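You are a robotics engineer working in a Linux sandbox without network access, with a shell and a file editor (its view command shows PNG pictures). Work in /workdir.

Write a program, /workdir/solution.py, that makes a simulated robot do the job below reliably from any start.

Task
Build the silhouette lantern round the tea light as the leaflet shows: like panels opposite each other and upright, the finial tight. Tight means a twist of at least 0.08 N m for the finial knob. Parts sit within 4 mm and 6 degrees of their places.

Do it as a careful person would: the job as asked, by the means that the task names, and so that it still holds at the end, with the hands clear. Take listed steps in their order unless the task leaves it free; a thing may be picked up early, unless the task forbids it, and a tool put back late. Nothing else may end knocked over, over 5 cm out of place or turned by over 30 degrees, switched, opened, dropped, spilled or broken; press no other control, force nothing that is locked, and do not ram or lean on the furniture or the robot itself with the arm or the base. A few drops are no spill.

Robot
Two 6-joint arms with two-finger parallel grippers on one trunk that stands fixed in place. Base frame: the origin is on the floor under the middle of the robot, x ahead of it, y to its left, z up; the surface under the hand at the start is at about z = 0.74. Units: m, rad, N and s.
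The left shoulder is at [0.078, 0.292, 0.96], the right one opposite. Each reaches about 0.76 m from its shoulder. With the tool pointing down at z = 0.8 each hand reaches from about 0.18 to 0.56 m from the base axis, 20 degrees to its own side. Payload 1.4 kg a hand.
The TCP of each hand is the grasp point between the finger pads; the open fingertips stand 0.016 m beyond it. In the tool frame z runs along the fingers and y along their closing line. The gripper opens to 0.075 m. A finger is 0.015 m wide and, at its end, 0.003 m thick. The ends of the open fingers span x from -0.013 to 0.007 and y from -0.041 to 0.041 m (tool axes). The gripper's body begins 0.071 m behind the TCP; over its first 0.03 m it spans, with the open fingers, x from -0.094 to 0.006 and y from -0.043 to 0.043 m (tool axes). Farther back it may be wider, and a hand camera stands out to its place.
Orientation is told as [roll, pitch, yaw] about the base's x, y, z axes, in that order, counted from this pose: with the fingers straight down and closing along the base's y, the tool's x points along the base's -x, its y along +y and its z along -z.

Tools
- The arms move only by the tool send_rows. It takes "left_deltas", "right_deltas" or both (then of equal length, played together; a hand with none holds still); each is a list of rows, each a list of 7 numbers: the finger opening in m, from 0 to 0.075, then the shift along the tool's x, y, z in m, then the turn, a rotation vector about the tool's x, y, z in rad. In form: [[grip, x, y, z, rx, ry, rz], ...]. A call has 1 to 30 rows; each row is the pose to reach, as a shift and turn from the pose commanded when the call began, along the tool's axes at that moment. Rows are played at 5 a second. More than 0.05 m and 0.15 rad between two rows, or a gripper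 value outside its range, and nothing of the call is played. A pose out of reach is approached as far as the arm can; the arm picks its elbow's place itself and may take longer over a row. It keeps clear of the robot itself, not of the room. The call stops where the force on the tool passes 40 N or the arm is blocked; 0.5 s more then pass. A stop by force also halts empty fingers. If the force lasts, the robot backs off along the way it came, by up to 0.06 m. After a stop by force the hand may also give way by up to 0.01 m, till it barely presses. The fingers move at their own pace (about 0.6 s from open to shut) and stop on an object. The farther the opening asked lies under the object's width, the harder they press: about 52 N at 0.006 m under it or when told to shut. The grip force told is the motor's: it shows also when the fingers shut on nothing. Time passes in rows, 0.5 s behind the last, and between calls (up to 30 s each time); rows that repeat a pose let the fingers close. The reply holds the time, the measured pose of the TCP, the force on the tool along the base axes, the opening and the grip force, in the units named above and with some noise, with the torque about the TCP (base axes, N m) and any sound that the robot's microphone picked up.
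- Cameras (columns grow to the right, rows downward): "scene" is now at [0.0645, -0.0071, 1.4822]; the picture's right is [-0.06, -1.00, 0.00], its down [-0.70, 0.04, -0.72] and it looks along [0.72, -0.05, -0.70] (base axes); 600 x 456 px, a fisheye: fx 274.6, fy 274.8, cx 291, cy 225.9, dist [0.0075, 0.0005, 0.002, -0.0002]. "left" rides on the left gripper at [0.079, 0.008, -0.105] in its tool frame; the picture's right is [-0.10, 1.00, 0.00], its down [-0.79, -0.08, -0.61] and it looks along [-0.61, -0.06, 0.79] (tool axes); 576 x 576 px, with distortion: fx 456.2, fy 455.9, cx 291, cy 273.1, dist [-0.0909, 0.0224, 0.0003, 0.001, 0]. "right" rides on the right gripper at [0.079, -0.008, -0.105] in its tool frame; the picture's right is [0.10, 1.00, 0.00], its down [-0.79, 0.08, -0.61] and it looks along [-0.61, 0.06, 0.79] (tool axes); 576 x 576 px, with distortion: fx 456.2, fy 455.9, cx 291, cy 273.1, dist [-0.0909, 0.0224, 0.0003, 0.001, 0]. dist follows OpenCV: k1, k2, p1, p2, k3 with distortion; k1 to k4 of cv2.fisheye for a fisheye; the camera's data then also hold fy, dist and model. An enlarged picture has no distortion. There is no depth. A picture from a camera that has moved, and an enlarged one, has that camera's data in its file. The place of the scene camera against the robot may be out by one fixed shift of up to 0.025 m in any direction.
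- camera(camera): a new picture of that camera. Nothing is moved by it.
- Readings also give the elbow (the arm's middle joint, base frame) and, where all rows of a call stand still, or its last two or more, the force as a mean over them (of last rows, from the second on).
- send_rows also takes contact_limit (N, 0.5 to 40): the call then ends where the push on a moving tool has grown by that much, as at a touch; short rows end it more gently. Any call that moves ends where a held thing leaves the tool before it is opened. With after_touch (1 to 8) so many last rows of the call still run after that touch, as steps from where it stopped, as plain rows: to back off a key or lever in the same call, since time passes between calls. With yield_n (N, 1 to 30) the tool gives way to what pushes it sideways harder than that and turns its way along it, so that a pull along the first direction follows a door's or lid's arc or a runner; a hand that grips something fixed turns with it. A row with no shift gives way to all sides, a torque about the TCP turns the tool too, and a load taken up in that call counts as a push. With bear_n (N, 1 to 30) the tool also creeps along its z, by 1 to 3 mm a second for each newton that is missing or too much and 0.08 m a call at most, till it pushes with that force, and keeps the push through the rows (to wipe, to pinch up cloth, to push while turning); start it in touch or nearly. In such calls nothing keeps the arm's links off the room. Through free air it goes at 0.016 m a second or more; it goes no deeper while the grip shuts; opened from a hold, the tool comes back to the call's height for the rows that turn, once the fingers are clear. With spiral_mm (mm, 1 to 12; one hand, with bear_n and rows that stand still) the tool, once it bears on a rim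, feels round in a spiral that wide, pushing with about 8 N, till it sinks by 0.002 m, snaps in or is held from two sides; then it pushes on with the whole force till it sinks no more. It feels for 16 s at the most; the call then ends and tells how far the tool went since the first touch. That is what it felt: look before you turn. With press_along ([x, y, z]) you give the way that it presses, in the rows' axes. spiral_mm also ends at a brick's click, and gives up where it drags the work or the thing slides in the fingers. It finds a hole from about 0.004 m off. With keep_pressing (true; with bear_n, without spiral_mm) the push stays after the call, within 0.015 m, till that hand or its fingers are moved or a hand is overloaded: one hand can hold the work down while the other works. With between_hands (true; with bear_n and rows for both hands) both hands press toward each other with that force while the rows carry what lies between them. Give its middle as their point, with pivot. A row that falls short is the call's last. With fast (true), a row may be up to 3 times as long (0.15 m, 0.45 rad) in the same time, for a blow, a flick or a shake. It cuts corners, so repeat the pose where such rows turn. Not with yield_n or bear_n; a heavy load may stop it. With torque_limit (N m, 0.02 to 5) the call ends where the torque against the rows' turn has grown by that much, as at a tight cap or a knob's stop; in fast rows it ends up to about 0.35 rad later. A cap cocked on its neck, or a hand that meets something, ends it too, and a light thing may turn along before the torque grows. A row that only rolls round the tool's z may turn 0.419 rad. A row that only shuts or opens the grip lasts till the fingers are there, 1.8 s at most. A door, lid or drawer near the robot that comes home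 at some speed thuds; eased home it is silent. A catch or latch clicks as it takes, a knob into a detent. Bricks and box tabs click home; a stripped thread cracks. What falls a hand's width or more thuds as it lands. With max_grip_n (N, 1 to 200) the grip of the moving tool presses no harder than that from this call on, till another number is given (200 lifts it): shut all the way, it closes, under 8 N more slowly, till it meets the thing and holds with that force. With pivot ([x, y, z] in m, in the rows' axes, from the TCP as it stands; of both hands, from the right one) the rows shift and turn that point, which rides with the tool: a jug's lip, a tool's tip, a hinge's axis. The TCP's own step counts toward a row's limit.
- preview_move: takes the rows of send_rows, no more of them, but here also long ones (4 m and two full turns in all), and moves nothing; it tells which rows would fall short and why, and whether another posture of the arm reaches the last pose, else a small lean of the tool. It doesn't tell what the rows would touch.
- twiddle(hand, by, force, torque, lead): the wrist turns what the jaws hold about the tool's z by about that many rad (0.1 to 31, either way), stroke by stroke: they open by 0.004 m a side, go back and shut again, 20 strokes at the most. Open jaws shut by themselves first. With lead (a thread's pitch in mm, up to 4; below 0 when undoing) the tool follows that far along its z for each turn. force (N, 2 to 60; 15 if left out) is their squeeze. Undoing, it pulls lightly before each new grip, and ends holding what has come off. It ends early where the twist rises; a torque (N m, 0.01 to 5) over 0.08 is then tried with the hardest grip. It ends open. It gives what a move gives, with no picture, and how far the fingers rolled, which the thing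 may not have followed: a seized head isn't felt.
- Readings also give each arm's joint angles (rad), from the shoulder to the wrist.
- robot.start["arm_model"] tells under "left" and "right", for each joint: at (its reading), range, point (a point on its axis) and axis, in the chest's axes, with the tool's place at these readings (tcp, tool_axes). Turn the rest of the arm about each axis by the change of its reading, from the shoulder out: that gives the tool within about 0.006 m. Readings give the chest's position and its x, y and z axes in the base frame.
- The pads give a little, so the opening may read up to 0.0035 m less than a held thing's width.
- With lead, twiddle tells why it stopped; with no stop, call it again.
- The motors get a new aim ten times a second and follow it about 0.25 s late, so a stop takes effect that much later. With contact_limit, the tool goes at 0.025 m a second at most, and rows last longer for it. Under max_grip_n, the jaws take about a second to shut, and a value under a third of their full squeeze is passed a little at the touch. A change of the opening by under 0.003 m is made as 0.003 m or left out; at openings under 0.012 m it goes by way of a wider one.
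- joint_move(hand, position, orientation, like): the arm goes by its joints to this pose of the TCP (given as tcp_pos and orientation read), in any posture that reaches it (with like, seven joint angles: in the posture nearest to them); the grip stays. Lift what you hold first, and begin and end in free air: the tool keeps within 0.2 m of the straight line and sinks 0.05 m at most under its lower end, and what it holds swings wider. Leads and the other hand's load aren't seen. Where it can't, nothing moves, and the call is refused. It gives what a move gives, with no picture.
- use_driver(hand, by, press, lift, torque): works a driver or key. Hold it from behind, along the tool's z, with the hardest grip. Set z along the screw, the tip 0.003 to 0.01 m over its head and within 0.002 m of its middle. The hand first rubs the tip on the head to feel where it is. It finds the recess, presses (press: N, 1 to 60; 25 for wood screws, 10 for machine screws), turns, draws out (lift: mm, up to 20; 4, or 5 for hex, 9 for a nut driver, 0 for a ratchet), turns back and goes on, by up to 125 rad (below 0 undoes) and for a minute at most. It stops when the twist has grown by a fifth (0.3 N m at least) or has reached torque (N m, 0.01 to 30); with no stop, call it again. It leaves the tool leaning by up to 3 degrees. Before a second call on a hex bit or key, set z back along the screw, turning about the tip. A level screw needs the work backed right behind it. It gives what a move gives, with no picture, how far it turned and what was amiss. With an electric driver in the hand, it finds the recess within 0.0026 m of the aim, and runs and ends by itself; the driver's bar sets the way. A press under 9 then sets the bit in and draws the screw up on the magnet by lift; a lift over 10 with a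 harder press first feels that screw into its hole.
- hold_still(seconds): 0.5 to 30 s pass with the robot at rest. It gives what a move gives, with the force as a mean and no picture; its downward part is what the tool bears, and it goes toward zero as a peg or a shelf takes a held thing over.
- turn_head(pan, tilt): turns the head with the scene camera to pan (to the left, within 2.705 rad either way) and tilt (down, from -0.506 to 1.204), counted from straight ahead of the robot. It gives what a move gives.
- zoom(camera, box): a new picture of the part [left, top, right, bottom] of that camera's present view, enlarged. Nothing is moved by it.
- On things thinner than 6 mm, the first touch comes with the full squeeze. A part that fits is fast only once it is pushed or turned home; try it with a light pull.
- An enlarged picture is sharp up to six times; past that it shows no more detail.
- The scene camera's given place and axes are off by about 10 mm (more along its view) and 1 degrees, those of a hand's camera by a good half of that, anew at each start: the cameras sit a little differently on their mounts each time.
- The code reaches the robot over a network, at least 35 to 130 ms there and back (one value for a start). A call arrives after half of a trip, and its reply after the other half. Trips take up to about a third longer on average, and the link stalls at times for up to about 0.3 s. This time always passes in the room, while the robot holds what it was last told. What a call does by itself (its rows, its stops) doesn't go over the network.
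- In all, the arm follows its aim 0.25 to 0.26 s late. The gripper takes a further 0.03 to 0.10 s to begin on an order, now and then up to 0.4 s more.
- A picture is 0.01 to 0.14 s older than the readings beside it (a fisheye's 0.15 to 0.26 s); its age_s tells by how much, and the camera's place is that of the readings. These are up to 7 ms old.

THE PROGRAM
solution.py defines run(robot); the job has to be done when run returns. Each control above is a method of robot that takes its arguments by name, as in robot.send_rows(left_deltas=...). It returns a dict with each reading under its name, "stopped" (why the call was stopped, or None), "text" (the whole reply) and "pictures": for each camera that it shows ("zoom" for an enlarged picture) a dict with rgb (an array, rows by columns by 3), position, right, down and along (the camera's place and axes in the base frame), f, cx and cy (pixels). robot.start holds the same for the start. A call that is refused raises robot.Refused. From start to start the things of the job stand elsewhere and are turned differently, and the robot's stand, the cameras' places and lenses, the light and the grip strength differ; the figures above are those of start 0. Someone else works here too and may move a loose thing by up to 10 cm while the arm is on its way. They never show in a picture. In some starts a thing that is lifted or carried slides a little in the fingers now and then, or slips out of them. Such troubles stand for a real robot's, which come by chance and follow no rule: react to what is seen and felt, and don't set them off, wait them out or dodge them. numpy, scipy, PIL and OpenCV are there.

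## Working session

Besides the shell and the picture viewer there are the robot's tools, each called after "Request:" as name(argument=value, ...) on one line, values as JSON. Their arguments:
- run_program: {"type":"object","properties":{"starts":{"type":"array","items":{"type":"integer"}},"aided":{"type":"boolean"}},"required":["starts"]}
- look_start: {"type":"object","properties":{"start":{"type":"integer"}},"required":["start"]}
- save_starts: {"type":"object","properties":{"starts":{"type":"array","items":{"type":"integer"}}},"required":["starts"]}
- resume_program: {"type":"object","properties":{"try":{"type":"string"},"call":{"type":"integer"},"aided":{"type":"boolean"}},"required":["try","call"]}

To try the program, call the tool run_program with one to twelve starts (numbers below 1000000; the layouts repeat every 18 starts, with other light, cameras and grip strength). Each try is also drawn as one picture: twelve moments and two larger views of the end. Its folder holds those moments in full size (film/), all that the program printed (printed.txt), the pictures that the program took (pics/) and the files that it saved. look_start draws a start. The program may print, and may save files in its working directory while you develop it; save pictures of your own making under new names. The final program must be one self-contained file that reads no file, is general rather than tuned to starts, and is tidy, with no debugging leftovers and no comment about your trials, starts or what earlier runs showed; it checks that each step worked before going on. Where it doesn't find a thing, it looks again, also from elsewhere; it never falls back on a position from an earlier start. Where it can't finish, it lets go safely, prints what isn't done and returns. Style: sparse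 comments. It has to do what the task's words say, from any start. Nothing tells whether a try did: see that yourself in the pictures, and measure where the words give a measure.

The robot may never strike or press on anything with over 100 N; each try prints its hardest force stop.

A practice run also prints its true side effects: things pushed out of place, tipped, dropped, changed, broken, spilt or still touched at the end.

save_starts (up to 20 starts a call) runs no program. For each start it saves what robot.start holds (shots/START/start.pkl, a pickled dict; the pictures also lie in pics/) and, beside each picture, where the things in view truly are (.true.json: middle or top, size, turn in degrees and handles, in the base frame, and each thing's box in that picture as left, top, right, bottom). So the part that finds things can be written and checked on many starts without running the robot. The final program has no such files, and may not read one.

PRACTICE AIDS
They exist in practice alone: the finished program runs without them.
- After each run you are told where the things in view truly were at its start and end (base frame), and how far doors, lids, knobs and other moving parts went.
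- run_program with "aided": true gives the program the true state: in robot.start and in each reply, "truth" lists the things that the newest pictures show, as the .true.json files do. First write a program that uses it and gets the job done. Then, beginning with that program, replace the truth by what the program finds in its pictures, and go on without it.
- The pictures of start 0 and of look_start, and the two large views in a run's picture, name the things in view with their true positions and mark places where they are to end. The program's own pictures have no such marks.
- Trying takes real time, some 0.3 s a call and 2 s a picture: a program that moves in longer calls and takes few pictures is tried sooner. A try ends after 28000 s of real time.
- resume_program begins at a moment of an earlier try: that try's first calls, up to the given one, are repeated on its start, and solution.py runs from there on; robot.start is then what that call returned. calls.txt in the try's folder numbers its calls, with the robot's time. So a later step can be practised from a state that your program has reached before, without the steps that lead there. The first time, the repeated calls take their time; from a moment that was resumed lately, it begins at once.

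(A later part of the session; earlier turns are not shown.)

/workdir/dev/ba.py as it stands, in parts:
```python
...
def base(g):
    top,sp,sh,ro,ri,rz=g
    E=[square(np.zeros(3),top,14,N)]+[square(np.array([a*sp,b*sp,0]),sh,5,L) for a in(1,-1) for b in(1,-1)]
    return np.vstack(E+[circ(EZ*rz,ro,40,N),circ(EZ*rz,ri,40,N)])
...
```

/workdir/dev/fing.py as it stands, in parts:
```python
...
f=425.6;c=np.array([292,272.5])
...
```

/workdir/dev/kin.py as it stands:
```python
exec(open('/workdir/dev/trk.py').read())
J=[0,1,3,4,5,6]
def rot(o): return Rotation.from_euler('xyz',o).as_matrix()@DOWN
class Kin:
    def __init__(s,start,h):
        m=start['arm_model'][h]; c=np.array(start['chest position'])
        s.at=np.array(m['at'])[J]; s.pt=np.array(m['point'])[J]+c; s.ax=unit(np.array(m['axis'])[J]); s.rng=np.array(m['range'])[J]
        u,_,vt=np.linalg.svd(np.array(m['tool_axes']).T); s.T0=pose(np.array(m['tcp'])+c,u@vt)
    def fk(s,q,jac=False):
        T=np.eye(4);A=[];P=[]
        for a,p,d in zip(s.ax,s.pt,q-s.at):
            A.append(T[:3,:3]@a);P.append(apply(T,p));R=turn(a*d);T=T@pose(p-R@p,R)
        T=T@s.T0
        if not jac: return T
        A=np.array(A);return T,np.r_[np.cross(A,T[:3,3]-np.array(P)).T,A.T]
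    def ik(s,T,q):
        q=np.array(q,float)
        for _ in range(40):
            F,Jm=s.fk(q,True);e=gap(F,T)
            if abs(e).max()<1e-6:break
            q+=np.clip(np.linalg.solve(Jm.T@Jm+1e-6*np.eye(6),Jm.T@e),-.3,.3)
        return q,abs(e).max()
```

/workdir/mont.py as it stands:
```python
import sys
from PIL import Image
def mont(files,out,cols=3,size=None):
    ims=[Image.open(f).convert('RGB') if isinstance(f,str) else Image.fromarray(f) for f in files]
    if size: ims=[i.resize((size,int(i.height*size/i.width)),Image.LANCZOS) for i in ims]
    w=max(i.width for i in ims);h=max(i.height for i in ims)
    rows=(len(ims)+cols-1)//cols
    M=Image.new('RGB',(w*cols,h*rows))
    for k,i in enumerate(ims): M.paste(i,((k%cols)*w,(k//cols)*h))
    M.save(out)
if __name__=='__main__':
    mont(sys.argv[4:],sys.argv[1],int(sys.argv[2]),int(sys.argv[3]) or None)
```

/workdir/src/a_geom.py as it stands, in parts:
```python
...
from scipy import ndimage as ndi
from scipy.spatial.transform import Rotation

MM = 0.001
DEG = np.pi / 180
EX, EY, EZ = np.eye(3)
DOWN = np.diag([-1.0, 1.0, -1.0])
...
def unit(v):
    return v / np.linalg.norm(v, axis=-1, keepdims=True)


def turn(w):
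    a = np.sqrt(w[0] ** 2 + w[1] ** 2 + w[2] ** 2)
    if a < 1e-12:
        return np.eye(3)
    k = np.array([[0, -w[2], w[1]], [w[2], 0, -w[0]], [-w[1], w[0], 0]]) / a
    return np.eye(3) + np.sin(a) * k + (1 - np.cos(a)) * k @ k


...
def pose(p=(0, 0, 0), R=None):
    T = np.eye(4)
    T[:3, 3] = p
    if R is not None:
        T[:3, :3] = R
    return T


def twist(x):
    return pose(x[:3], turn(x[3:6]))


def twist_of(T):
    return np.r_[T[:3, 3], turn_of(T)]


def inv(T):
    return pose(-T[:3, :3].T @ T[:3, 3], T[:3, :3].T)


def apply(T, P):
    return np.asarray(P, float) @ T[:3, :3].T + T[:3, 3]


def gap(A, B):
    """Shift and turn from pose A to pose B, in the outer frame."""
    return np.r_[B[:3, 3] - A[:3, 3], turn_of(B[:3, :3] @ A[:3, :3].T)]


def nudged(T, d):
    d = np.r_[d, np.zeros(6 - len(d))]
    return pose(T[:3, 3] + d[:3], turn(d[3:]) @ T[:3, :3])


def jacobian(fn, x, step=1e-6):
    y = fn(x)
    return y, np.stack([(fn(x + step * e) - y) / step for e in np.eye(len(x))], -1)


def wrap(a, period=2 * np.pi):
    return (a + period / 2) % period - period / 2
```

View /tmp/a.png

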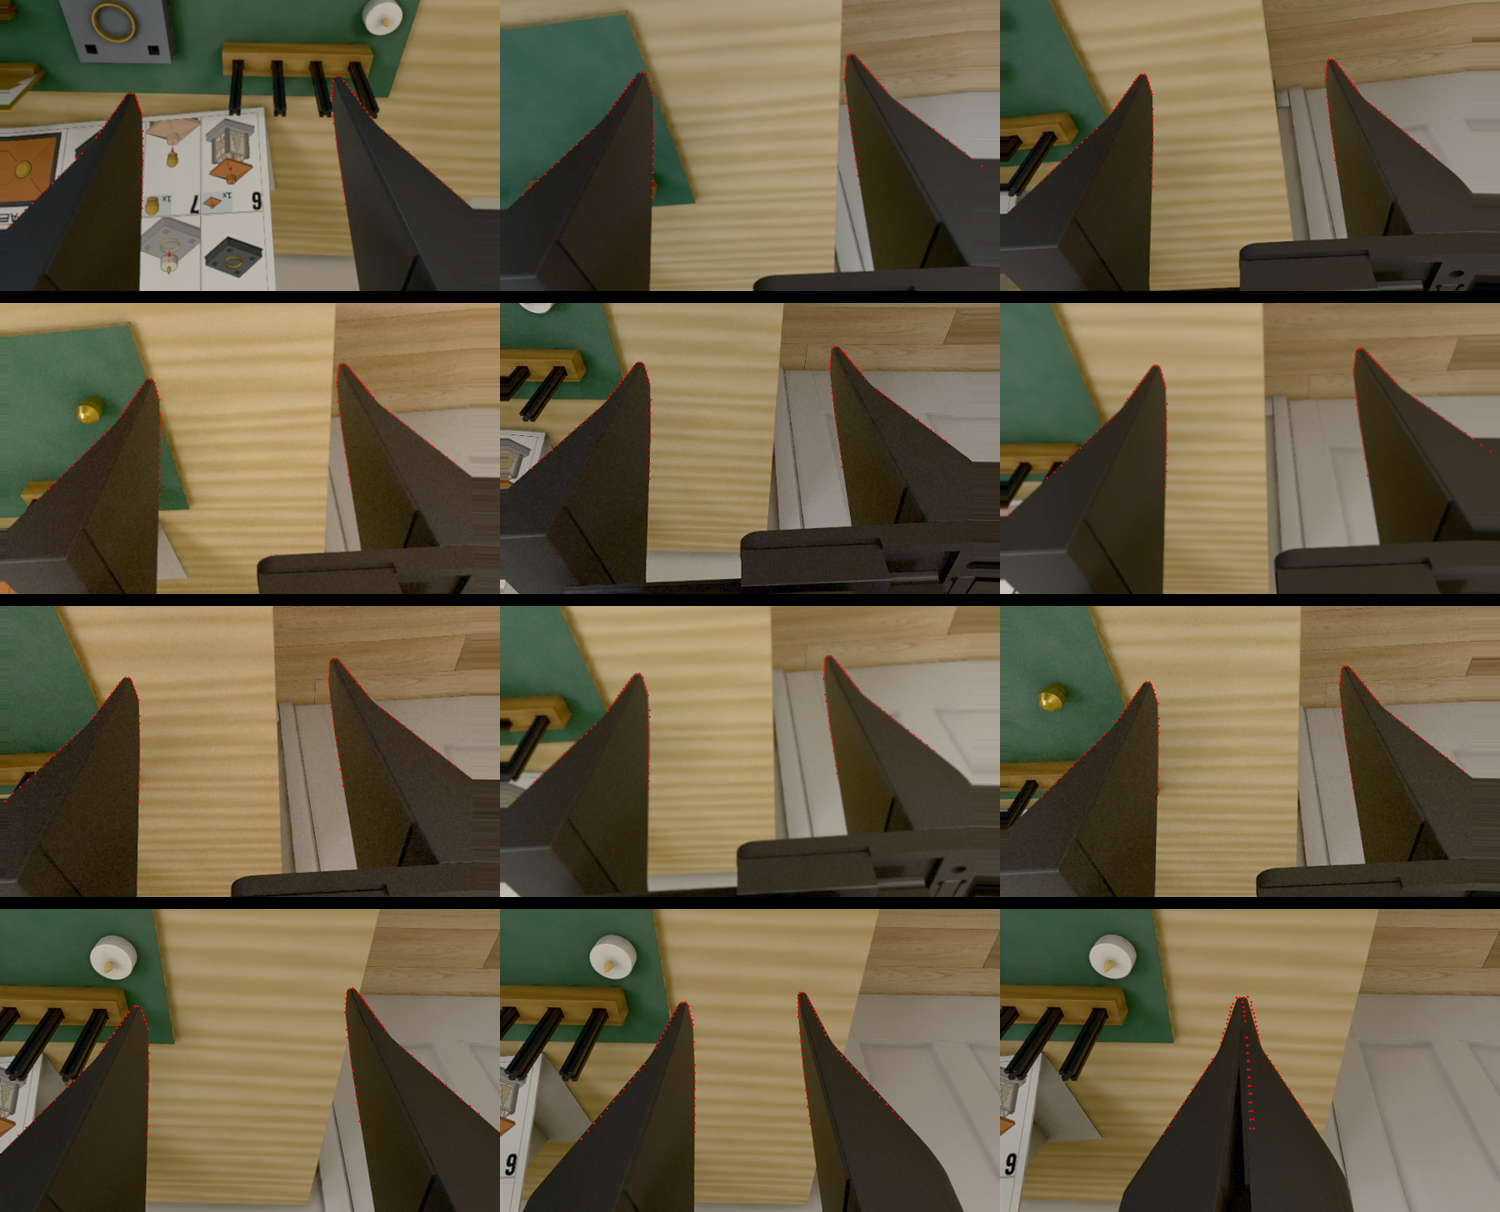

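```bash
cd /workdir
sed -i 's/^from scipy.spatial.transform import Rotation/from scipy.spatial import ConvexHull\nfrom scipy.spatial.transform import Rotation/' src/a_geom.py
cat > src/b_shape.py <<'E'


# ---------------------------------------------------------------- shapes

DARK = np.ones(3) / np.sqrt(3)
ANY = np.zeros(3)


def edge(a, b, face, out, behind=ANY, tint=ANY, step=3 * MM):
    """Samples of an edge: point, tangent, face normal, way off the face, a normal that has to
    look away from the camera, and the colour change met on leaving the face."""
    a, b = np.asarray(a, float), np.asarray(b, float)
    n = max(1, round(np.linalg.norm(b - a) / step))
    points = a + (b - a) * (0.05 + 0.9 * (np.arange(n)[:, None] + 0.5) / n)
    return np.c_[points, np.tile(np.r_[unit(b - a), face, out, behind, tint], (n, 1))]


def outline(points, tint=ANY, folds=None, step=3 * MM):
    """The edges of a convex piece: its silhouette and, if a tint is given for them, its sharp folds."""
    hull = ConvexHull(points)
    normals, found = hull.equations[:, :3], []
    for i, corners in enumerate(hull.simplices):
        for k, j in enumerate(hull.neighbors[i]):
            cos = normals[i] @ normals[j]
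            if cos < 0.9999:
                a, b = hull.points[np.delete(corners, k)]
                out = unit(normals[j] - cos * normals[i])
                found.append(edge(a, b, normals[i], out, normals[j], tint, step))
                if folds is not None and cos < 0.9 and tuple(normals[i, ::-1]) > tuple(normals[j, ::-1]):
                    found.append(edge(a, b, normals[i], out, -normals[j], folds, step))
    return np.vstack(found)


def square(centre, half, inward, tint, step):
    sign = -1 if inward else 1
    return np.vstack([edge(centre + half * (d - e), centre + half * (d + e), EZ, sign * d, ANY, tint, step)
                      for d, e in ((EX, EY), (EY, EX), (-EX, EY), (-EY, EX))])


def box(xs, ys, zs):
    return np.array([[x, y, z] for x in xs for y in ys for z in zs]) * MM


def lathe(profile, n=36):
    a = np.arange(n) * 2 * np.pi / n
    return np.vstack([np.c_[r * np.cos(a), r * np.sin(a), np.full(n, z)] for r, z in profile]) * MM


class Shape:
    """Convex pieces, which hide and obstruct, and the edges that are looked for in pictures."""

    def __init__(self, pieces, edges=(), black=False):
        self.pieces, self.black = pieces, black
        self.planes = [np.unique(ConvexHull(p).equations.round(7), axis=0) for p in pieces]
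        self.edges = np.vstack(edges) if len(edges) else np.zeros((0, 18))


class Frame:
    """A pose, in the world or on a parent; with a spread it is free to be fitted."""

    def __init__(self, T, spread=None, parent=None, shape=None, seen=True):
        self.T, self.parent, self.shape, self.seen = T, parent, shape, seen
        self.spread = None if spread is None else np.asarray(spread, float) * MM
        self.support = 0.0

    def world(self):
        return self.T if self.parent is None else self.parent.world() @ self.T

    def chain(self):
        return [self] + (self.parent.chain() if self.parent else [])
E
cat > src/c_vision.py <<'E'


# ---------------------------------------------------------------- model fitting in pictures

class View:
    def __init__(self, picture, eye=None):
        self.rgb, self.f = picture["rgb"], picture["f"]
        self.centre = np.array([picture["cx"], picture["cy"]])
        self.size = np.array(self.rgb.shape[1::-1])
        self.eye = eye or Frame(told_pose(picture))
        self.tone = np.sqrt(self.rgb.astype(np.float32) + 4)
        self.soft = ndi.gaussian_filter(self.tone, (0.9, 0.9, 0))
        self.grain = float(np.median(np.abs(self.soft[:, 2:] - self.soft[:, :-2])))
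        self.slopes = {}

    def pixels(self, world):
        P = apply(inv(self.eye.world()), world)
        return P[..., :2] / np.maximum(P[..., 2:], 1e-3) * self.f + self.centre

    def rays(self, uv):
        uv = (np.asarray(uv, float) - self.centre) / self.f
        return unit(np.concatenate([uv, np.ones_like(uv[..., :1])], -1)) @ self.eye.world()[:3, :3].T

    def holds(self, uv, margin=5):
        return ((uv > margin) & (uv < self.size - 1 - margin)).all(-1)

    def colours(self, uv):
        at = [uv[..., 1], uv[..., 0]]
        return np.stack([ndi.map_coordinates(self.soft[..., k], at, order=1, mode="nearest") for k in range(3)], -1)

    def slope(self, blur):
        if blur not in self.slopes:
            smooth = ndi.gaussian_filter(self.tone, (blur, blur, 0))
            self.slopes[blur] = np.stack(np.gradient(smooth, axis=(1, 0)), -1) * 2.5 * blur
        return self.slopes[blur]


def told_pose(picture):
    u, _, vt = np.linalg.svd(np.array([picture["right"], picture["down"], picture["along"]]).T)
    return pose(picture["position"], u @ vt)


def ray_hits(origin, points, body, swell):
    """For rays from origin (0) through points (1): where each first enters the body, else inf."""
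    back = inv(body.world())
    start = apply(back, origin)
    ways = apply(back, points) - start
    first = np.full(len(points), np.inf)
    for planes in body.shape.planes:
        height = planes[:, :3] @ start + planes[:, 3] - swell
        if (height < 0).all():
            continue
        rate = ways @ planes[:, :3].T
        t = -height / np.where(np.abs(rate) < 1e-12, 1e-12, rate)
        enter = np.where(rate < 0, t, 0).max(1)
        leave = np.where(rate >= 0, t, np.inf).min(1)
        first = np.where(enter < leave, np.minimum(first, enter), first)
    return first


def visible_edges(view, body, others):
    T, origin = body.world(), view.eye.world()[:3, 3]
    E = body.shape.edges
    towards = unit(apply(inv(T), origin) - E[:, :3])
    E = E[((E[:, 6:9] * towards).sum(1) > 0) & ((E[:, 12:15] * towards).sum(1) <= 0)]
    E = E[view.holds(view.pixels(apply(T, E[:, :3])))]
    points = apply(T, E[:, :3])
    keep = ray_hits(origin, points, body, -0.15 * MM) > 0.999
    for other in others:
        if other is not body:
            hit = ray_hits(origin, points, other, 0)
            keep &= np.isinf(hit) if body.shape.black and other.shape.black else hit > 0.997
    return E[keep]


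def projected(view, T, E):
    points = apply(T, E[:, :3])
    uv = view.pixels(points)
    along = unit(view.pixels(points + 1e-5 * E[:, 3:6] @ T[:3, :3].T) - uv)
    normal = np.c_[-along[:, 1], along[:, 0]]
    outward = view.pixels(points + 1e-5 * E[:, 9:12] @ T[:3, :3].T) - uv
    return uv, normal * np.where((normal * outward).sum(1) < 0, -1, 1)[:, None]


def contrast(change, tint):
    return np.where(tint.any(-1), (change * tint).sum(-1), np.linalg.norm(change, axis=-1))


def edge_score(view, uv, normal, tint, blur):
    """How well edges with these normals show at uv (any leading axes), from 0 to 1."""
    at = np.clip(np.rint(uv).astype(int), 0, view.size - 1)
    slope = view.slope(blur)[at[..., 1], at[..., 0]]
    across = contrast((slope * normal[..., None, :]).sum(-1), tint)
    along = np.linalg.norm(slope[..., 0] * normal[..., 1:] - slope[..., 1] * normal[..., :1], axis=-1)
    across = np.maximum(across - along, 0)
    return across / (across + 0.8) * view.holds(uv, 0)


def best_shift(view, uv, normal, tint, reach):
    shift, pick = np.zeros(2), slice(None, None, 1 + len(uv) // 160)
    while reach > 2:
        step = max(1, int(np.ceil(reach / 18)))
        line = np.arange(-np.ceil(reach / step), np.ceil(reach / step) + 1) * step
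        grid = np.stack(np.meshgrid(line, line), -1).reshape(-1, 2)
        score = edge_score(view, uv[pick] + shift + grid[:, None], normal[pick], tint[pick], 1 + (step > 1) + (step > 3))
        shift = shift + grid[np.argmax(score.mean(1) * (1 - 0.15 * (grid ** 2).sum(1) / reach ** 2))]
        reach = 1.5 * step
    return shift


def find_edges(view, uv, normal, tint, reach):
    s = np.arange(-np.ceil(reach) - 1.5, np.ceil(reach) + 1.6, 0.5)
    along = np.c_[-normal[:, 1], normal[:, 0]][:, None]
    line = uv[:, None] + s[:, None] * normal[:, None]
    profile = sum(view.colours(line + k * along) for k in (-2.2, 0, 2.2)) / 3
    rise, s = contrast(profile[:, 4:] - profile[:, :-4], tint[:, None]), s[2:-2]
    a, b, c = rise[:, :-2], rise[:, 1:-1], rise[:, 2:]
    merit = np.where((b >= a) & (b >= c), b * np.exp(-0.5 * (s[1:-1] / reach) ** 2), -1)
    rows, i = np.arange(len(uv)), merit.argmax(1)
    a, b, c = a[rows, i], b[rows, i], c[rows, i]
    offset = s[1:-1][i] + 0.25 * (a - c) / np.minimum(a - 2 * b + c, -1e-6)
    floor = 0.06 + 3 * view.grain
    weight = np.clip(b / floor - 1, 0, 1) * (merit[rows, i] > 0)
    return uv + np.clip(offset, s[0], s[-1])[:, None] * normal, weight


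def fit(views, bodies, reach, stages=(1.0, 0.7, 0.45, 0.3, 0.3)):
    """Moves the free frames of the views and bodies till the bodies' edges lie on those of the
    pictures. reach (m) is how far a body may appear from where it is expected. Each body's
    support becomes the share of its visible edges that was found."""
    free = []
    for frame in [f for start in [v.eye for v in views] + bodies for f in start.chain()]:
        if frame.spread is not None and frame not in free:
            free.append(frame)
    priors = [f.T for f in free]
    pairs = [(v, b) for v in views for b in bodies if b.seen and len(b.shape.edges)]
    matches = []
    for stage, width in enumerate(stages):
        matches = []
        for view, body in pairs:
            E = visible_edges(view, body, bodies)
            if len(E) < 4:
                continue
            T = body.world()
            scale = view.f / np.linalg.norm(apply(T, E[:, :3].mean(0)) - view.eye.world()[:3, 3])
            uv, normal = projected(view, T, E)
            if stage < 2:
                uv = uv + best_shift(view, uv, normal, E[:, 15:], reach * scale / (1 + 3 * stage))
            span = max(1.5, width * (1.2 * MM + 0.15 * reach * (stage < 2)) * scale + 0.6)
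            found, weight = find_edges(view, uv, normal, E[:, 15:], span)
            matches.append((view, body, E, found, normal, weight, span, 0.4 + 0.12 * MM * scale))
        for _ in range(4):
            adjust(free, priors, matches)
    for body in bodies:
        body.shares = {}
    for view, body, E, found, normal, weight, _, noise in matches:
        miss = ((view.pixels(apply(body.world(), E[:, :3])) - found) * normal).sum(1)
        body.shares[view] = (((np.abs(miss) < 1.5 * noise) & (weight > 0.3)).sum(), len(E))
    for body in bodies:
        hits, total = np.sum([(0, 4), *body.shares.values()], 0)
        body.support = hits / total
    return matches


def adjust(free, priors, matches):
    if not free:
        return
    spread = np.concatenate([f.spread for f in free])
    H = np.diag(spread ** -2)
    g = np.concatenate([twist_of(inv(T) @ f.T) for T, f in zip(priors, free)]) / spread ** 2
    for view, body, E, found, normal, weight, span, noise in matches:
        points, eye = apply(body.world(), E[:, :3]), view.eye.world()
        P = apply(inv(eye), points)
        miss = ((P[:, :2] / P[:, 2:] * view.f + view.centre - found) * normal).sum(1)
        pull = np.c_[normal, -(normal * P[:, :2]).sum(1) / P[:, 2]] * view.f / P[:, 2:] @ eye[:3, :3].T
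        J = np.zeros((len(E), len(spread)))
        for sign, start in ((1, body), (-1, view.eye)):
            for frame in start.chain():
                if frame in free:
                    F, k = frame.world(), 6 * free.index(frame)
                    J[:, k:k + 6] += sign * np.c_[pull @ F[:3, :3], np.cross(points - F[:3, 3], pull) @ F[:3, :3]]
        w = weight / (1 + (miss / (0.3 * span)) ** 2) / noise ** 2
        H += J.T @ (J * w[:, None])
        g += J.T @ (w * miss)
    step = -np.linalg.solve(H, g)
    for k, frame in enumerate(free):
        frame.T = frame.T @ twist(step[6 * k:6 * k + 6])
E
cat > src/d_models.py <<'E'


# ---------------------------------------------------------------- the kit and the gripper (mm)

SOCKET = 36 * MM
BASE_HEIGHT = 26 * MM
CORNERS = [np.array([a, b, 0]) * SOCKET for a, b in ((1, -1), (1, 1), (-1, -1), (-1, 1))]


def base_shape():
    a = np.arange(40) * np.pi / 20
    ring = [edge(r * MM * (d - 0.05 * e) + 6.2 * MM * EZ, r * MM * (d + 0.05 * e) + 6.2 * MM * EZ, EZ, s * d, s * d)
            for d, e in zip(np.c_[np.cos(a), np.sin(a), 0 * a], np.c_[-np.sin(a), np.cos(a), 0 * a])
            for r, s in ((22.6, 1), (20.4, -1))]
    holes = [square(c, 6.25 * MM, True, -DARK, 2.2 * MM) for c in CORNERS]
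    return Shape([box((-54, 54), (-54, 54), (-26, 0))], [square(ANY, 54 * MM, False, ANY, 4 * MM), *holes, *ring])


def post_shape():
    """Origin at the middle of its foot."""
    edges = []
    for a in (-1, 1):
        for b in (-1, 1):
            E = outline(box((1.8 * a, 6 * a), (1.8 * b, 6 * b), (0, 108)), DARK, step=2.5 * MM)
            outer = np.abs(E[:, :2]) > 5.9 * MM
            edges.append(E[np.where(np.abs(E[:, 5]) > 0.5, outer.all(1), outer.any(1))])
    return Shape([box((-6, 6), (-6, 6), (0, 108))], edges, black=True)


def panel_shape():
    """Origin at the middle of its lower edge, x along that edge."""
    plate = box((-32.5, 32.5), (-1.2, 1.2), (0, 86))
    return Shape([plate], [outline(plate, folds=ANY)])


def finger_shape(opening):
    edges = []
    for side in (1, -1):
        tip, kink, shoulder, nail, heel, back = (
            np.array([[4.5, 2.2, 14.9], [6.6, 6.3, -14.6], [7, 19.5, -46], [4.5, -0.6, 14.9], [-8.2, -0.6, 14.7],
                      [-34.6, 0.3, -18.9]]) * MM + opening / 2 * EY) * [1, side, 1]
        out = side * EY
        edges += [edge(tip, kink, EX, out, ANY, DARK), edge(kink, shoulder, EX, out, ANY, DARK),
                  edge(nail, tip, EX, EZ, ANY, DARK, 1.4 * MM), edge(nail, heel, -out, EZ, ANY, DARK),
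                  edge(heel, back, -out, -EX, ANY, DARK)]
    return Shape([], edges)


def gripper_shape(opening):
    y = opening / MM / 2 - 1
    pieces = [box((-94, 8), (-50, 50), (-101, -58)), box((-80, -8), (-36, 36), (-240, -101)),
              box((62, 100), (-24, 24), (-130, -108))]
    for side in (1, -1):
        levels = [box(xs, (side * y, side * (y + t)), (z,))
                  for xs, t, z in (((-10, 6), 4.5, 16), ((-33, 8), 8.5, -14.6), ((-75, 9), 26, -58))]
        pieces += [np.vstack(levels[:2]), np.vstack(levels[1:])]
    return Shape(pieces, black=True)


BASE, POST, PANEL = base_shape(), post_shape(), panel_shape()
E
cat > src/e_arm.py <<'E'


# ---------------------------------------------------------------- arms

JOINTS = [0, 1, 3, 4, 5, 6]
OPEN = 0.075
LEVER = np.array([1, 1, 1, 0.15, 0.15, 0.15])


def upright(yaw, lean):
    """Tool axes with the closing line level, the camera behind and the fingers leaning ahead."""
    return turn(yaw * EZ) @ turn(-lean * EY) @ DOWN


class Arm:
    def __init__(self, robot, name):
        self.robot, self.name, self.side = robot, name, 1 if name == "left" else -1
        model, chest = robot.start["arm_model"][name], np.array(robot.start["chest position"])
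        self.zero = np.array(model["at"])[JOINTS]
        self.points = np.array(model["point"])[JOINTS] + chest
        self.axes = unit(np.array(model["axis"])[JOINTS])
        self.low, self.high = np.array(model["range"])[JOINTS].T
        u, _, vt = np.linalg.svd(np.array(model["tool_axes"]).T)
        self.rest = pose(np.array(model["tcp"]) + chest, u @ vt)
        self.note(robot.start)
        self.mount = inv(self.told) @ told_pose(robot.start["pictures"][name])
        self.command, self.aim, self.grip = self.told, self.q, OPEN
        self.errors, self.sightings, self.patch = np.zeros(15), [], np.eye(4)
        self.lead = np.outer([-1, 1], [0.008, 0.012, 0.012, 0.02, 0.005, 0.005])

    def links(self, q):
        T, axes, points = np.eye(4), [], []
        for axis, point, angle in zip(self.axes, self.points, q - self.zero):
            axes.append(T[:3, :3] @ axis)
            points.append(apply(T, point))
            R = turn(axis * angle)
            T = T @ pose(point - R @ point, R)
        return T @ self.rest, np.array(axes), np.array(points)

    def forward(self, q):
        return self.links(q)[0]

    def rates(self, q):
        T, axes, points = self.links(q)
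        return T, np.r_[np.cross(axes, T[:3, 3] - points).T, axes.T]

    def inverse(self, goal, q):
        for _ in range(25):
            T, J = self.rates(q)
            miss = gap(T, goal)
            if np.abs(miss).max() < 2e-6:
                return q
            q = q + np.clip(np.linalg.solve(J.T @ J + 1e-6 * np.eye(6), J.T @ miss), -0.4, 0.4)
        return None

    def modelled(self, q, errors):
        return pose(errors[6:9]) @ self.forward(q + errors[:6]) @ twist(errors[9:])

    def tool(self, q=None):
        """Where the tool truly is at these joint readings, as far as the camera has told."""
        return self.modelled(self.q if q is None else q, self.errors) @ self.patch

    def joints(self, goal, near=None, margin=0.04):
        if near is None:
            bearing = np.arctan2(*(goal[:3, 3] - self.points[0])[1::-1])
            yaw = np.arctan2(-goal[0, 1], goal[1, 1])
            near = np.array([-self.side * bearing, 0.8, 1.1, 1.2, 1.57, self.side * wrap(yaw - bearing)])
        e = self.errors
        q = self.inverse(pose(-e[6:9]) @ goal @ inv(twist(e[9:]) @ self.patch), near + e[:6])
        if q is None:
            return None
        q = q - e[:6]
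        return q if min((q - self.low).min(), (self.high - q).min(), q[2] - 0.25) > margin else None

    def learn(self, eye):
        """Takes in a measured pose of the hand's camera."""
        self.sightings = (self.sightings + [(self.q, eye @ inv(self.mount))])[-40:]
        chosen = self.sightings[::-1]
        chosen = [s for k, s in enumerate(chosen) if all(np.abs(s[0] - o[0]).max() > 0.04 for o in chosen[:k])]
        self.sightings = chosen[::-1]
        spread = np.array([50] * 6 + [15] * 3 + [2.5] * 3 + [8] * 3) * MM

        def misses(errors):
            rows = [gap(self.modelled(q, errors), T) * LEVER / (0.8 * MM) for q, T in chosen]
            return np.concatenate(rows + [errors / spread])

        for _ in range(2 if len(chosen) < 4 else 1):
            miss, J = jacobian(misses, self.errors)
            self.errors = self.errors - np.linalg.lstsq(J, miss, rcond=None)[0]
        self.patch = inv(self.modelled(self.q, self.errors)) @ chosen[0][1]

    def note(self, reply):
        R = Rotation.from_euler("xyz", reply[self.name + "_orientation"]).as_matrix()
        self.told = pose(reply[self.name + "_tcp_pos"], R @ DOWN)
        read = np.array(reply[self.name + "_joint angles"])[JOINTS]
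        q = self.inverse(self.told, read)
        self.q = read if q is None else q
        self.width = reply[self.name + "_gripper_width"]
        self.reply = reply

    def jump(self, q):
        """Goes there by the joints, which also makes the commanded pose known."""
        T = self.forward(q)
        angles = Rotation.from_matrix(T[:3, :3] @ DOWN).as_euler("xyz")
        self.note(self.robot.joint_move(hand=self.name, position=T[:3, 3].tolist(), orientation=angles.tolist(),
                                        like=np.insert(q, 2, 0).tolist()))
        self.command, self.aim = T, q

    def play(self, aims, rest=2):
        """Sends joint aims as rows; says whether all were played."""
        rows, last = [], self.aim
        for aim in aims:
            aim = np.clip(aim, self.low + 0.004, self.high - 0.004)
            step = gap(self.forward(last), self.forward(aim))
            n = int(max(np.linalg.norm(step[:3]) / 0.04, np.linalg.norm(step[3:]) / 0.13)) + 1
            rows += list(np.linspace(last, aim, n + 1)[1:])
            last = aim
        rows += [last] * rest
        for k in range(0, len(rows), 30):
            part = rows[k:k + 30]
            deltas = [[self.grip, *twist_of(inv(self.command) @ self.forward(q))] for q in part]
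            reply = self.robot.send_rows(**{self.name + "_deltas": deltas})
            self.note(reply)
            if reply["stopped"] or "out of reach" in reply["text"]:
                self.command, self.aim = self.told, self.q
                return False
            self.command, self.aim = self.forward(part[-1]), part[-1]
        return True

    def follow(self, path, adapt=True):
        """Moves through joint positions, leading each joint by what its friction takes."""
        aims, last, first = [], self.q, self.q
        for q in path:
            way = np.sign(q - last) * (np.abs(q - last) > 0.0004)
            aims.append(q + self.lead.mean(0) + way * (self.lead[1] - self.lead[0]) / 2)
            last = q
        done = self.play(aims)
        if done and adapt:
            for j in np.flatnonzero(way):
                self.lead[int(way[j] > 0), j] += 0.7 * np.clip(last[j] - self.q[j], -0.006, 0.006)
        return done

    def set_grip(self, opening):
        self.grip = opening
        self.play([], rest=1)

    def zoom(self, corners):
        return self.robot.zoom(camera=self.name, box=[float(c) for c in corners])["pictures"]["zoom"]

    def calibrate(self):
        """Finds the camera's place on the gripper from the fingers' outlines."""
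        shots = []
        for opening in (0.04, OPEN):
            self.set_grip(opening)
            self.play([], rest=3)
            shots.append((self.zoom([40, 76, 540, 576]), finger_shape(self.width)))
        best = None
        for depth in (0, -8 * MM, 8 * MM):
            eye = Frame(self.mount @ pose(depth * EZ), [4, 4, 8, 7, 7, 7])
            views = [View(picture, eye) for picture, _ in shots]
            fingers = [Frame(np.eye(4), shape=shape) for _, shape in shots]
            fit(views, fingers, 14 * MM, pairs=list(zip(views, fingers)))
            support = min(f.support for f in fingers)
            if best is None or support > best[0]:
                best = support, eye.T
        if best[0] > 0.6:
            self.mount = best[1]
        return best[0] > 0.6
E
python3 - <<'E'
s=open('/workdir/src/c_vision.py').read()
s=s.replace("def fit(views, bodies, reach, stages=(1.0, 0.7, 0.45, 0.3, 0.3)):","def fit(views, bodies, reach, pairs=None, stages=(1.0, 0.7, 0.45, 0.3, 0.3)):")
s=s.replace("    pairs = [(v, b) for v","    pairs = pairs or [(v, b) for v")
open('/workdir/src/c_vision.py','w').write(s)
E
cat > dev/harness.py <<'E'


# ================= development harness
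import pickle, io, time, base64, zlib, traceback, copy
from PIL import Image, ImageDraw
np.set_printoptions(suppress=True, linewidth=220, precision=2)
LOG = []
FITS = []
class Rec:
    def __init__(s, robot):
        s._r = robot; s.start = robot.start; s.Refused = robot.Refused; s.n = 0; s.truth = robot.start.get('truth'); s.t = 0
        LOG.append(('start', {}, strip(robot.start)))
    def __getattr__(s, name):
        fn = getattr(s._r, name)
        def call(**k):
            r = fn(**k); s.n += 1
            s.t = r.get('time', s.t)
            if r.get('pictures') and 'truth' in r: s.truth = r['truth']
            for p in r.get('pictures', {}).values(): p['call'] = s.n
            LOG.append((name, k, strip(r)))
            odd = [l for l in r.get('text', '').split('\n') if name not in ('zoom', 'camera') and not l.startswith(('time', 'left_', 'right_', 'chest', 'head pan', 'left joints', 'right joints'))]
            if odd or r.get('stopped'): print('   [call %d %s] %s | %s' % (s.n, name, r.get('stopped'), ' / '.join(odd)[:400]))
            return r
        return call
def strip(r):
    r = {k: v for k, v in r.items() if k != 'truth'}
    r['pictures'] = {n: {k: v for k, v in p.items() if k != 'rgb'} for n, p in r.get('pictures', {}).items()}
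    return r
class Pk(pickle.Pickler):
    def persistent_id(s, o):
        if isinstance(o, type) and globals().get(o.__name__) is o and o.__module__ == Frame.__module__: return ('g', o.__name__)
        if isinstance(o, Rec): return ('robot',)
        if isinstance(o, Shape):
            for n, v in globals().items():
                if v is o: return ('g', n)
            if getattr(o, 'made', None): return ('made',) + o.made
        if isinstance(o, View): return ('view', o.meta, o.eye)
class Up(pickle.Unpickler):
    robot = None; loader = None
    def persistent_load(s, p):
        if p[0] == 'g': return globals()[p[1]]
        if p[0] == 'robot': return Up.robot
        if p[0] == 'made': return globals()[p[1]](*p[2])
        if p[0] == 'view': return Up.loader(p[1], p[2]) if Up.loader else None
def dumps(o):
    b = io.BytesIO(); Pk(b).dump(o); return b.getvalue()
def loads(b): return Up(io.BytesIO(b)).load()
def tagged(name):
    fn = globals()[name]
    def make(*a):
        sh = fn(*a); sh.made = (name, a); return sh
    globals()[name] = make
tagged('gripper_shape'); tagged('finger_shape')
_vi = View.__init__
def _view_init(s, picture, eye=None):
    _vi(s, picture, eye); s.meta = {k: v for k, v in picture.items() if k != 'rgb'}
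View.__init__ = _view_init
_fit = fit
def sname(b):
    return next((n for n, v in globals().items() if v is b.shape), getattr(b.shape, 'made', ('?',))[0])
def fit(views, bodies, reach, **k):
    for b in bodies: b.shares = {}
    FITS.append(dumps((views, bodies, reach, k)))
    return _fit(views, bodies, reach, **k)
def overlay(view, matches, gamma=.6, scale=1):
    im = Image.fromarray((255 * (view.rgb / 255) ** gamma).astype(np.uint8))
    if scale != 1: im = im.resize((int(im.width * scale), int(im.height * scale)), Image.BICUBIC)
    d = ImageDraw.Draw(im)
    for v, body, E, found, normal, weight, span, noise in matches:
        if v is view:
            uv = v.pixels(apply(body.world(), E[:, :3])); ok = (abs(((uv - found) * normal).sum(1)) < 1.5 * noise) & (weight > .3)
            for (x, y), o in zip((uv + .5) * scale, ok): d.rectangle([x - .5, y - .5, x + .5, y + .5], fill=(0, 255, 255) if o else (255, 0, 0))
    return np.array(im)
STATES = {}
def checkpoint(name, job):
    STATES[name] = (job.robot.n, dumps(job)); print('## checkpoint', name, 'call', job.robot.n, 't', job.robot.t)
def run(robot):
    rec = Rec(robot); Up.robot = rec; t = time.process_time()
    try:
        dev_main(rec)
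    except Exception:
        print(traceback.format_exc())
    finally:
        print('calls', rec.n, 'cpu', round(time.process_time() - t), 'fits', len(FITS))
        pickle.dump(dict(log=LOG, fits=FITS, states=STATES), open('log.pkl', 'wb'))
E
cat > build.sh <<'E'
#!/bin/bash
# ./build.sh            -> final solution.py ; ./build.sh exp.py -> dev build with harness + experiment
cd /workdir
if [ -z "$1" ]; then cat src/*.py > solution.py; else cat src/*.py dev/harness.py "$@" > solution.py; fi
python3 -m py_compile solution.py && wc -l solution.py
E
chmod +x build.sh
cat > dev/off.py <<'E'
import glob, sys, json, os
sys.path.insert(0, '/workdir')
for _f in sorted(glob.glob('/workdir/src/*.py')) + ['/workdir/dev/harness.py']: exec(compile(open(_f).read(), _f, 'exec'))
from mont import mont
class Run:
    def __init__(s, pat):
        s.dir = sorted(glob.glob('/workdir/runs/' + pat + '*'))[-1]
        s.__dict__.update(pickle.load(open(s.dir + '/log.pkl', 'rb')))
        s.pics = [(json.load(open(f)), f[:-5] + '.png') for f in sorted(glob.glob(s.dir + '/pics/*zoom.json'), key=lambda f: int(os.path.basename(f).split('_')[0]))]
        metas = [e[2]['pictures']['zoom'] for e in s.log if e[0] == 'zoom']
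        s.file = {m['call']: p[1] for m, p in zip(metas[::-1], s.pics[::-1])}; s.meta = {m['call']: m for m in metas}
    def picture(s, call): return dict(s.meta[call], rgb=np.array(Image.open(s.file[call]).convert('RGB')))
    def load(s, b):
        cache = {}
        def loader(m, eye):
            if (m['call'], id(eye)) not in cache: cache[m['call'], id(eye)] = View(s.picture(m['call']), eye)
            return cache[m['call'], id(eye)]
        Up.loader = loader; return loads(b)
    def refit(s, i, **o):
        views, bodies, reach, k = s.load(s.fits[i]); m = _fit(views, bodies, reach, **k)
        return views, bodies, m
    def show(s, idx, out='/tmp/a.png', cols=3, size=None, **o):
        ims = []
        for i in idx:
            views, bodies, m = s.refit(i); ims += [overlay(v, m, **o) for v in views]
            print(i, [v.meta['call'] for v in views], [(sname(b), round(b.support, 2)) for b in bodies if b.shares])
        mont(ims, out, cols, size)
E
cat > dev/exp1.py <<'E'
def dev_main(robot):
    B = pose(np.array([t for t in robot.truth if t['name'] == 'lantern base'][0]['centre']) + [0, 0, .01])
    arms = [Arm(robot, 'left'), Arm(robot, 'right')]
    home = lambda a: a.joints(pose([.3, a.side * .34, .97], upright(0, 0)))
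    for a in arms:
        a.jump(home(a)); m = a.mount; print(a.name, 'calib', a.calibrate(), twist_of(inv(m) @ a.mount) * 1000)
    rng = np.random.default_rng(0)
    for a in arms:
        for k, (yaw, lean, d) in enumerate([(-30, 10, .16), (-80, 25, .15), (0, 25, .15), (-45, 40, .17), (-45, 15, .12)]):
            R = upright(a.side * yaw * DEG, lean * DEG)
            G = pose(B[:3, 3] - R @ [-.055 * d / .15, 0, d], R); q = a.joints(G)
            if q is None: print('no ik'); continue
            a.follow([q]); eye = Frame(a.tool() @ a.mount, [20, 20, 20, 80, 80, 80]); T0 = eye.T
            v = View(a.zoom([60, 20, 520, 480]), eye); base = Frame(B, shape=BASE)
            fit([v], [base, Frame(inv(a.mount), parent=eye, shape=gripper_shape(a.width))], .04 if k == 0 else .012)
            a.learn(eye.T); print(a.name, 'sup %.2f' % base.support, 'pred err', gap(T0, eye.T) * 1000, 'miss q', (a.q - q) * 1000)
        print('errors', a.errors * 1000)
        G0 = a.tool()
        for k in range(10):
            G = nudged(G0, rng.normal(size=6) * [1, 1, 1, 3, 3, 3] * (MM if k % 2 else 6 * MM)); q = a.joints(G, a.q)
            for it in range(3):
                q0 = a.q; a.follow([q])
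                print(k, it, 'ask', (q - q0) * 1000, 'miss', (a.q - q) * 1000, 'lead', (a.aim - a.q) * 1000, 'mm', gap(G, a.tool())[:3] * 1000)
        print('lead', a.lead * 1000)
        a.follow([home(a)])
E
./build.sh dev/exp1.py
```

```text
669 solution.py
```

Request:
run_program(starts=[0], aided=true)

```text
start 0: the program ran to its end; ended at 113 s after 96 calls; force stops 0; side effects: none; picture: runs/005_start0/film.png
truly, at the start (base frame, m): battery tea light middle [0.37, 0.319, 0.766], turned 70.0 degrees; corner post middle [0.427, 0.297, 0.803], turned -90.0 degrees; corner post middle [0.427, 0.252, 0.803], turned -90.0 degrees; corner post middle [0.427, 0.207, 0.803], turned -90.0 degrees; corner post middle [0.427, 0.162, 0.803], turned -90.0 degrees; fir tree panel middle [0.455, -0.12, 0.792], turned -90.0 degrees; butterfly panel middle [0.455, -0.22, 0.792], turned -90.0 degrees; fir tree panel middle [0.365, -0.22, 0.792], turned -90.0 degrees; butterfly panel middle [0.365, -0.12, 0.792], turned -90.0 degrees; lantern roof middle [0.279, -0.175, 0.776], turned 60.0 degrees; finial knob middle [0.251, 0.195, 0.764], turned 125.0 degrees; lantern base middle [0.372, 0.03, 0.765], turned -90.0 degrees; green job board middle [0.342, 0.03, 0.756], turned -90.0 degrees; pendant box middle [0.372, -0.66, 0.749], turned -86.0 degrees; wax tin middle [0.462, -0.66, 0.748], turned -90.0 degrees; lantern leaflet middle [0.639, 0.001, 0.873], turned -82.0 degrees
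truly, at the end (base frame, m): battery tea light middle [0.37, 0.319, 0.766], turned 70.0 degrees; corner post middle [0.427, 0.297, 0.803], turned -90.0 degrees; corner post middle [0.427, 0.252, 0.803], turned -90.0 degrees; corner post middle [0.427, 0.207, 0.803], turned -90.0 degrees; corner post middle [0.427, 0.162, 0.803], turned -90.0 degrees; fir tree panel middle [0.455, -0.12, 0.792], turned -90.0 degrees; butterfly panel middle [0.455, -0.22, 0.792], turned -90.0 degrees; fir tree panel middle [0.365, -0.22, 0.792], turned -90.0 degrees; butterfly panel middle [0.365, -0.12, 0.792], turned -90.0 degrees; lantern roof middle [0.279, -0.175, 0.776], turned 60.0 degrees; finial knob middle [0.251, 0.195, 0.764], turned 125.0 degrees; lantern base middle [0.372, 0.03, 0.765], turned -90.0 degrees; green job board middle [0.342, 0.03, 0.756], turned -90.0 degrees; pendant box middle [0.372, -0.66, 0.749], turned -86.0 degrees; wax tin middle [0.462, -0.66, 0.748], turned -90.0 degrees
s [ 2.53  3.42 -4.85  3.38  0.84 -0.07] lead [-10.06  17.5  -16.29  15.42   7.95   8.02] mm [-0.29  0.9  -0.05]
5 1 ask [-2.53 -3.42  4.85 -3.38 -0.84  0.07] miss [ 0.46 -0.11 -0.23 -1.79 -1.02 -0.18] lead [ -9.76 -28.51  11.21 -16.    -7.21  -1.9 ] mm [0.1  0.61 0.13]
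5 2 ask [-0.46  0.11  0.23  1.79  1.02  0.18] miss [-2.84 -0.92  2.41 -1.56  0.55 -1.41] lead [-6.78 -4.09 -5.71 17.99  7.66 -0.67] mm [ 0.69 -1.08 -0.26]
6 0 ask [ -4.2   19.23   1.63   1.45   3.28 -22.03] miss [ 2.86 -6.   -0.08  2.59 -2.64 -3.26] lead [-10.5   24.52  11.22  14.93  10.47  -8.9 ] mm [-1.06  0.88  2.14]
6 1 ask [-2.86  6.    0.08 -2.59  2.64  3.26] miss [-0.31  0.42 -1.39  2.52 -2.01 -0.5 ] lead [ -9.33  22.3   -1.89 -19.05  11.68   8.5 ] mm [-0.28 -0.01  0.16]
6 2 ask [ 0.31 -0.42  1.39 -2.52  2.01  0.5 ] miss [ 1.18 -0.92  0.63 -4.04  2.71  1.88] lead [ -3.43 -27.62  10.57 -14.26   8.36   6.47] mm [0.53 0.69 0.23]
7 0 ask [  2.38 -26.34   2.75   4.89  -4.    18.55] miss [ 1.16 -0.72 -1.88  1.38  0.13 -1.77] lead [  3.76 -27.18  12.64  14.33  -7.65   8.81] mm [-0.03  0.47  0.72]
7 1 ask [-1.16  0.72  1.88 -1.38 -0.13  1.77] miss [-4.19  2.29 -1.78  0.3   0.51 -0.16] lead [ -5.23  20.13  13.86 -15.77   0.27   8.44] mm [ 1.46 -0.91 -0.37]
7 2 ask [ 4.19 -2.29  1.78 -0.3  -0.51  0.16] miss [ 1.36 -1.18 -0.72 -0.31  0.5  -0.63] lead [  2.75 -26.22  14.05  -0.16  -8.11  -0.12] mm [-0.03  0.57  0.62]
8 0 ask [ 28.99 -19.27  48.28 -30.18   2.67  29.37] miss [-5.99  3.77 -2.28  2.84 -1.48 -3.34] lead [  9.15 -30.34  16.11 -18.52  10.66  11.73] mm [ 1.44 -1.61 -0.8 ]
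8 1 ask [ 5.99 -3.77  2.28 -2.84  1.48  3.34] miss [-2.37 -0.83  2.15 -1.82  1.37  1.98] lead [  9.72 -28.38  13.28 -15.85   8.84   8.75] mm [ 0.65 -0.81 -0.22]
8 2 ask [ 2.37  0.83 -2.15  1.82 -1.37 -1.98] miss [-1.03  1.68  1.82 -2.32 -3.75 -1.51] lead [ 10.04  19.14 -19.56  17.07  -4.21  -8.36] mm [-0.25 -0.03 -1.01]
9 0 ask [-33.8   19.99 -53.3   34.23  -8.27 -31.17] miss [-2.51 -1.4  -0.62 -0.24  0.29  2.97] lead [ -3.98  21.04 -18.39  16.61  -5.63 -11.78] mm [ 0.89 -0.32  0.67]
9 1 ask [ 2.51  1.4   0.62  0.24 -0.29 -2.97] miss [ 4.5   2.33  1.58 -2.07  3.07 -0.84] lead [  5.23  18.29  12.34   2.14  -1.21 -10.05] mm [-0.99  0.65 -1.21]
9 2 ask [-4.5  -2.33 -1.58  2.07 -3.07  0.84] miss [ -2.12  -0.03 -11.22   8.05   1.88   1.4 ] lead [ -2.61 -28.6   -7.36   8.49  -7.42   7.94] mm [1.9  0.49 2.76]
lead [[ -3.25 -28.61 -14.38 -16.39  -6.86 -10.3 ]
 [  6.58  18.99  12.82  12.34   9.26   8.36]]
calls 96 cpu 3 fits 16
```

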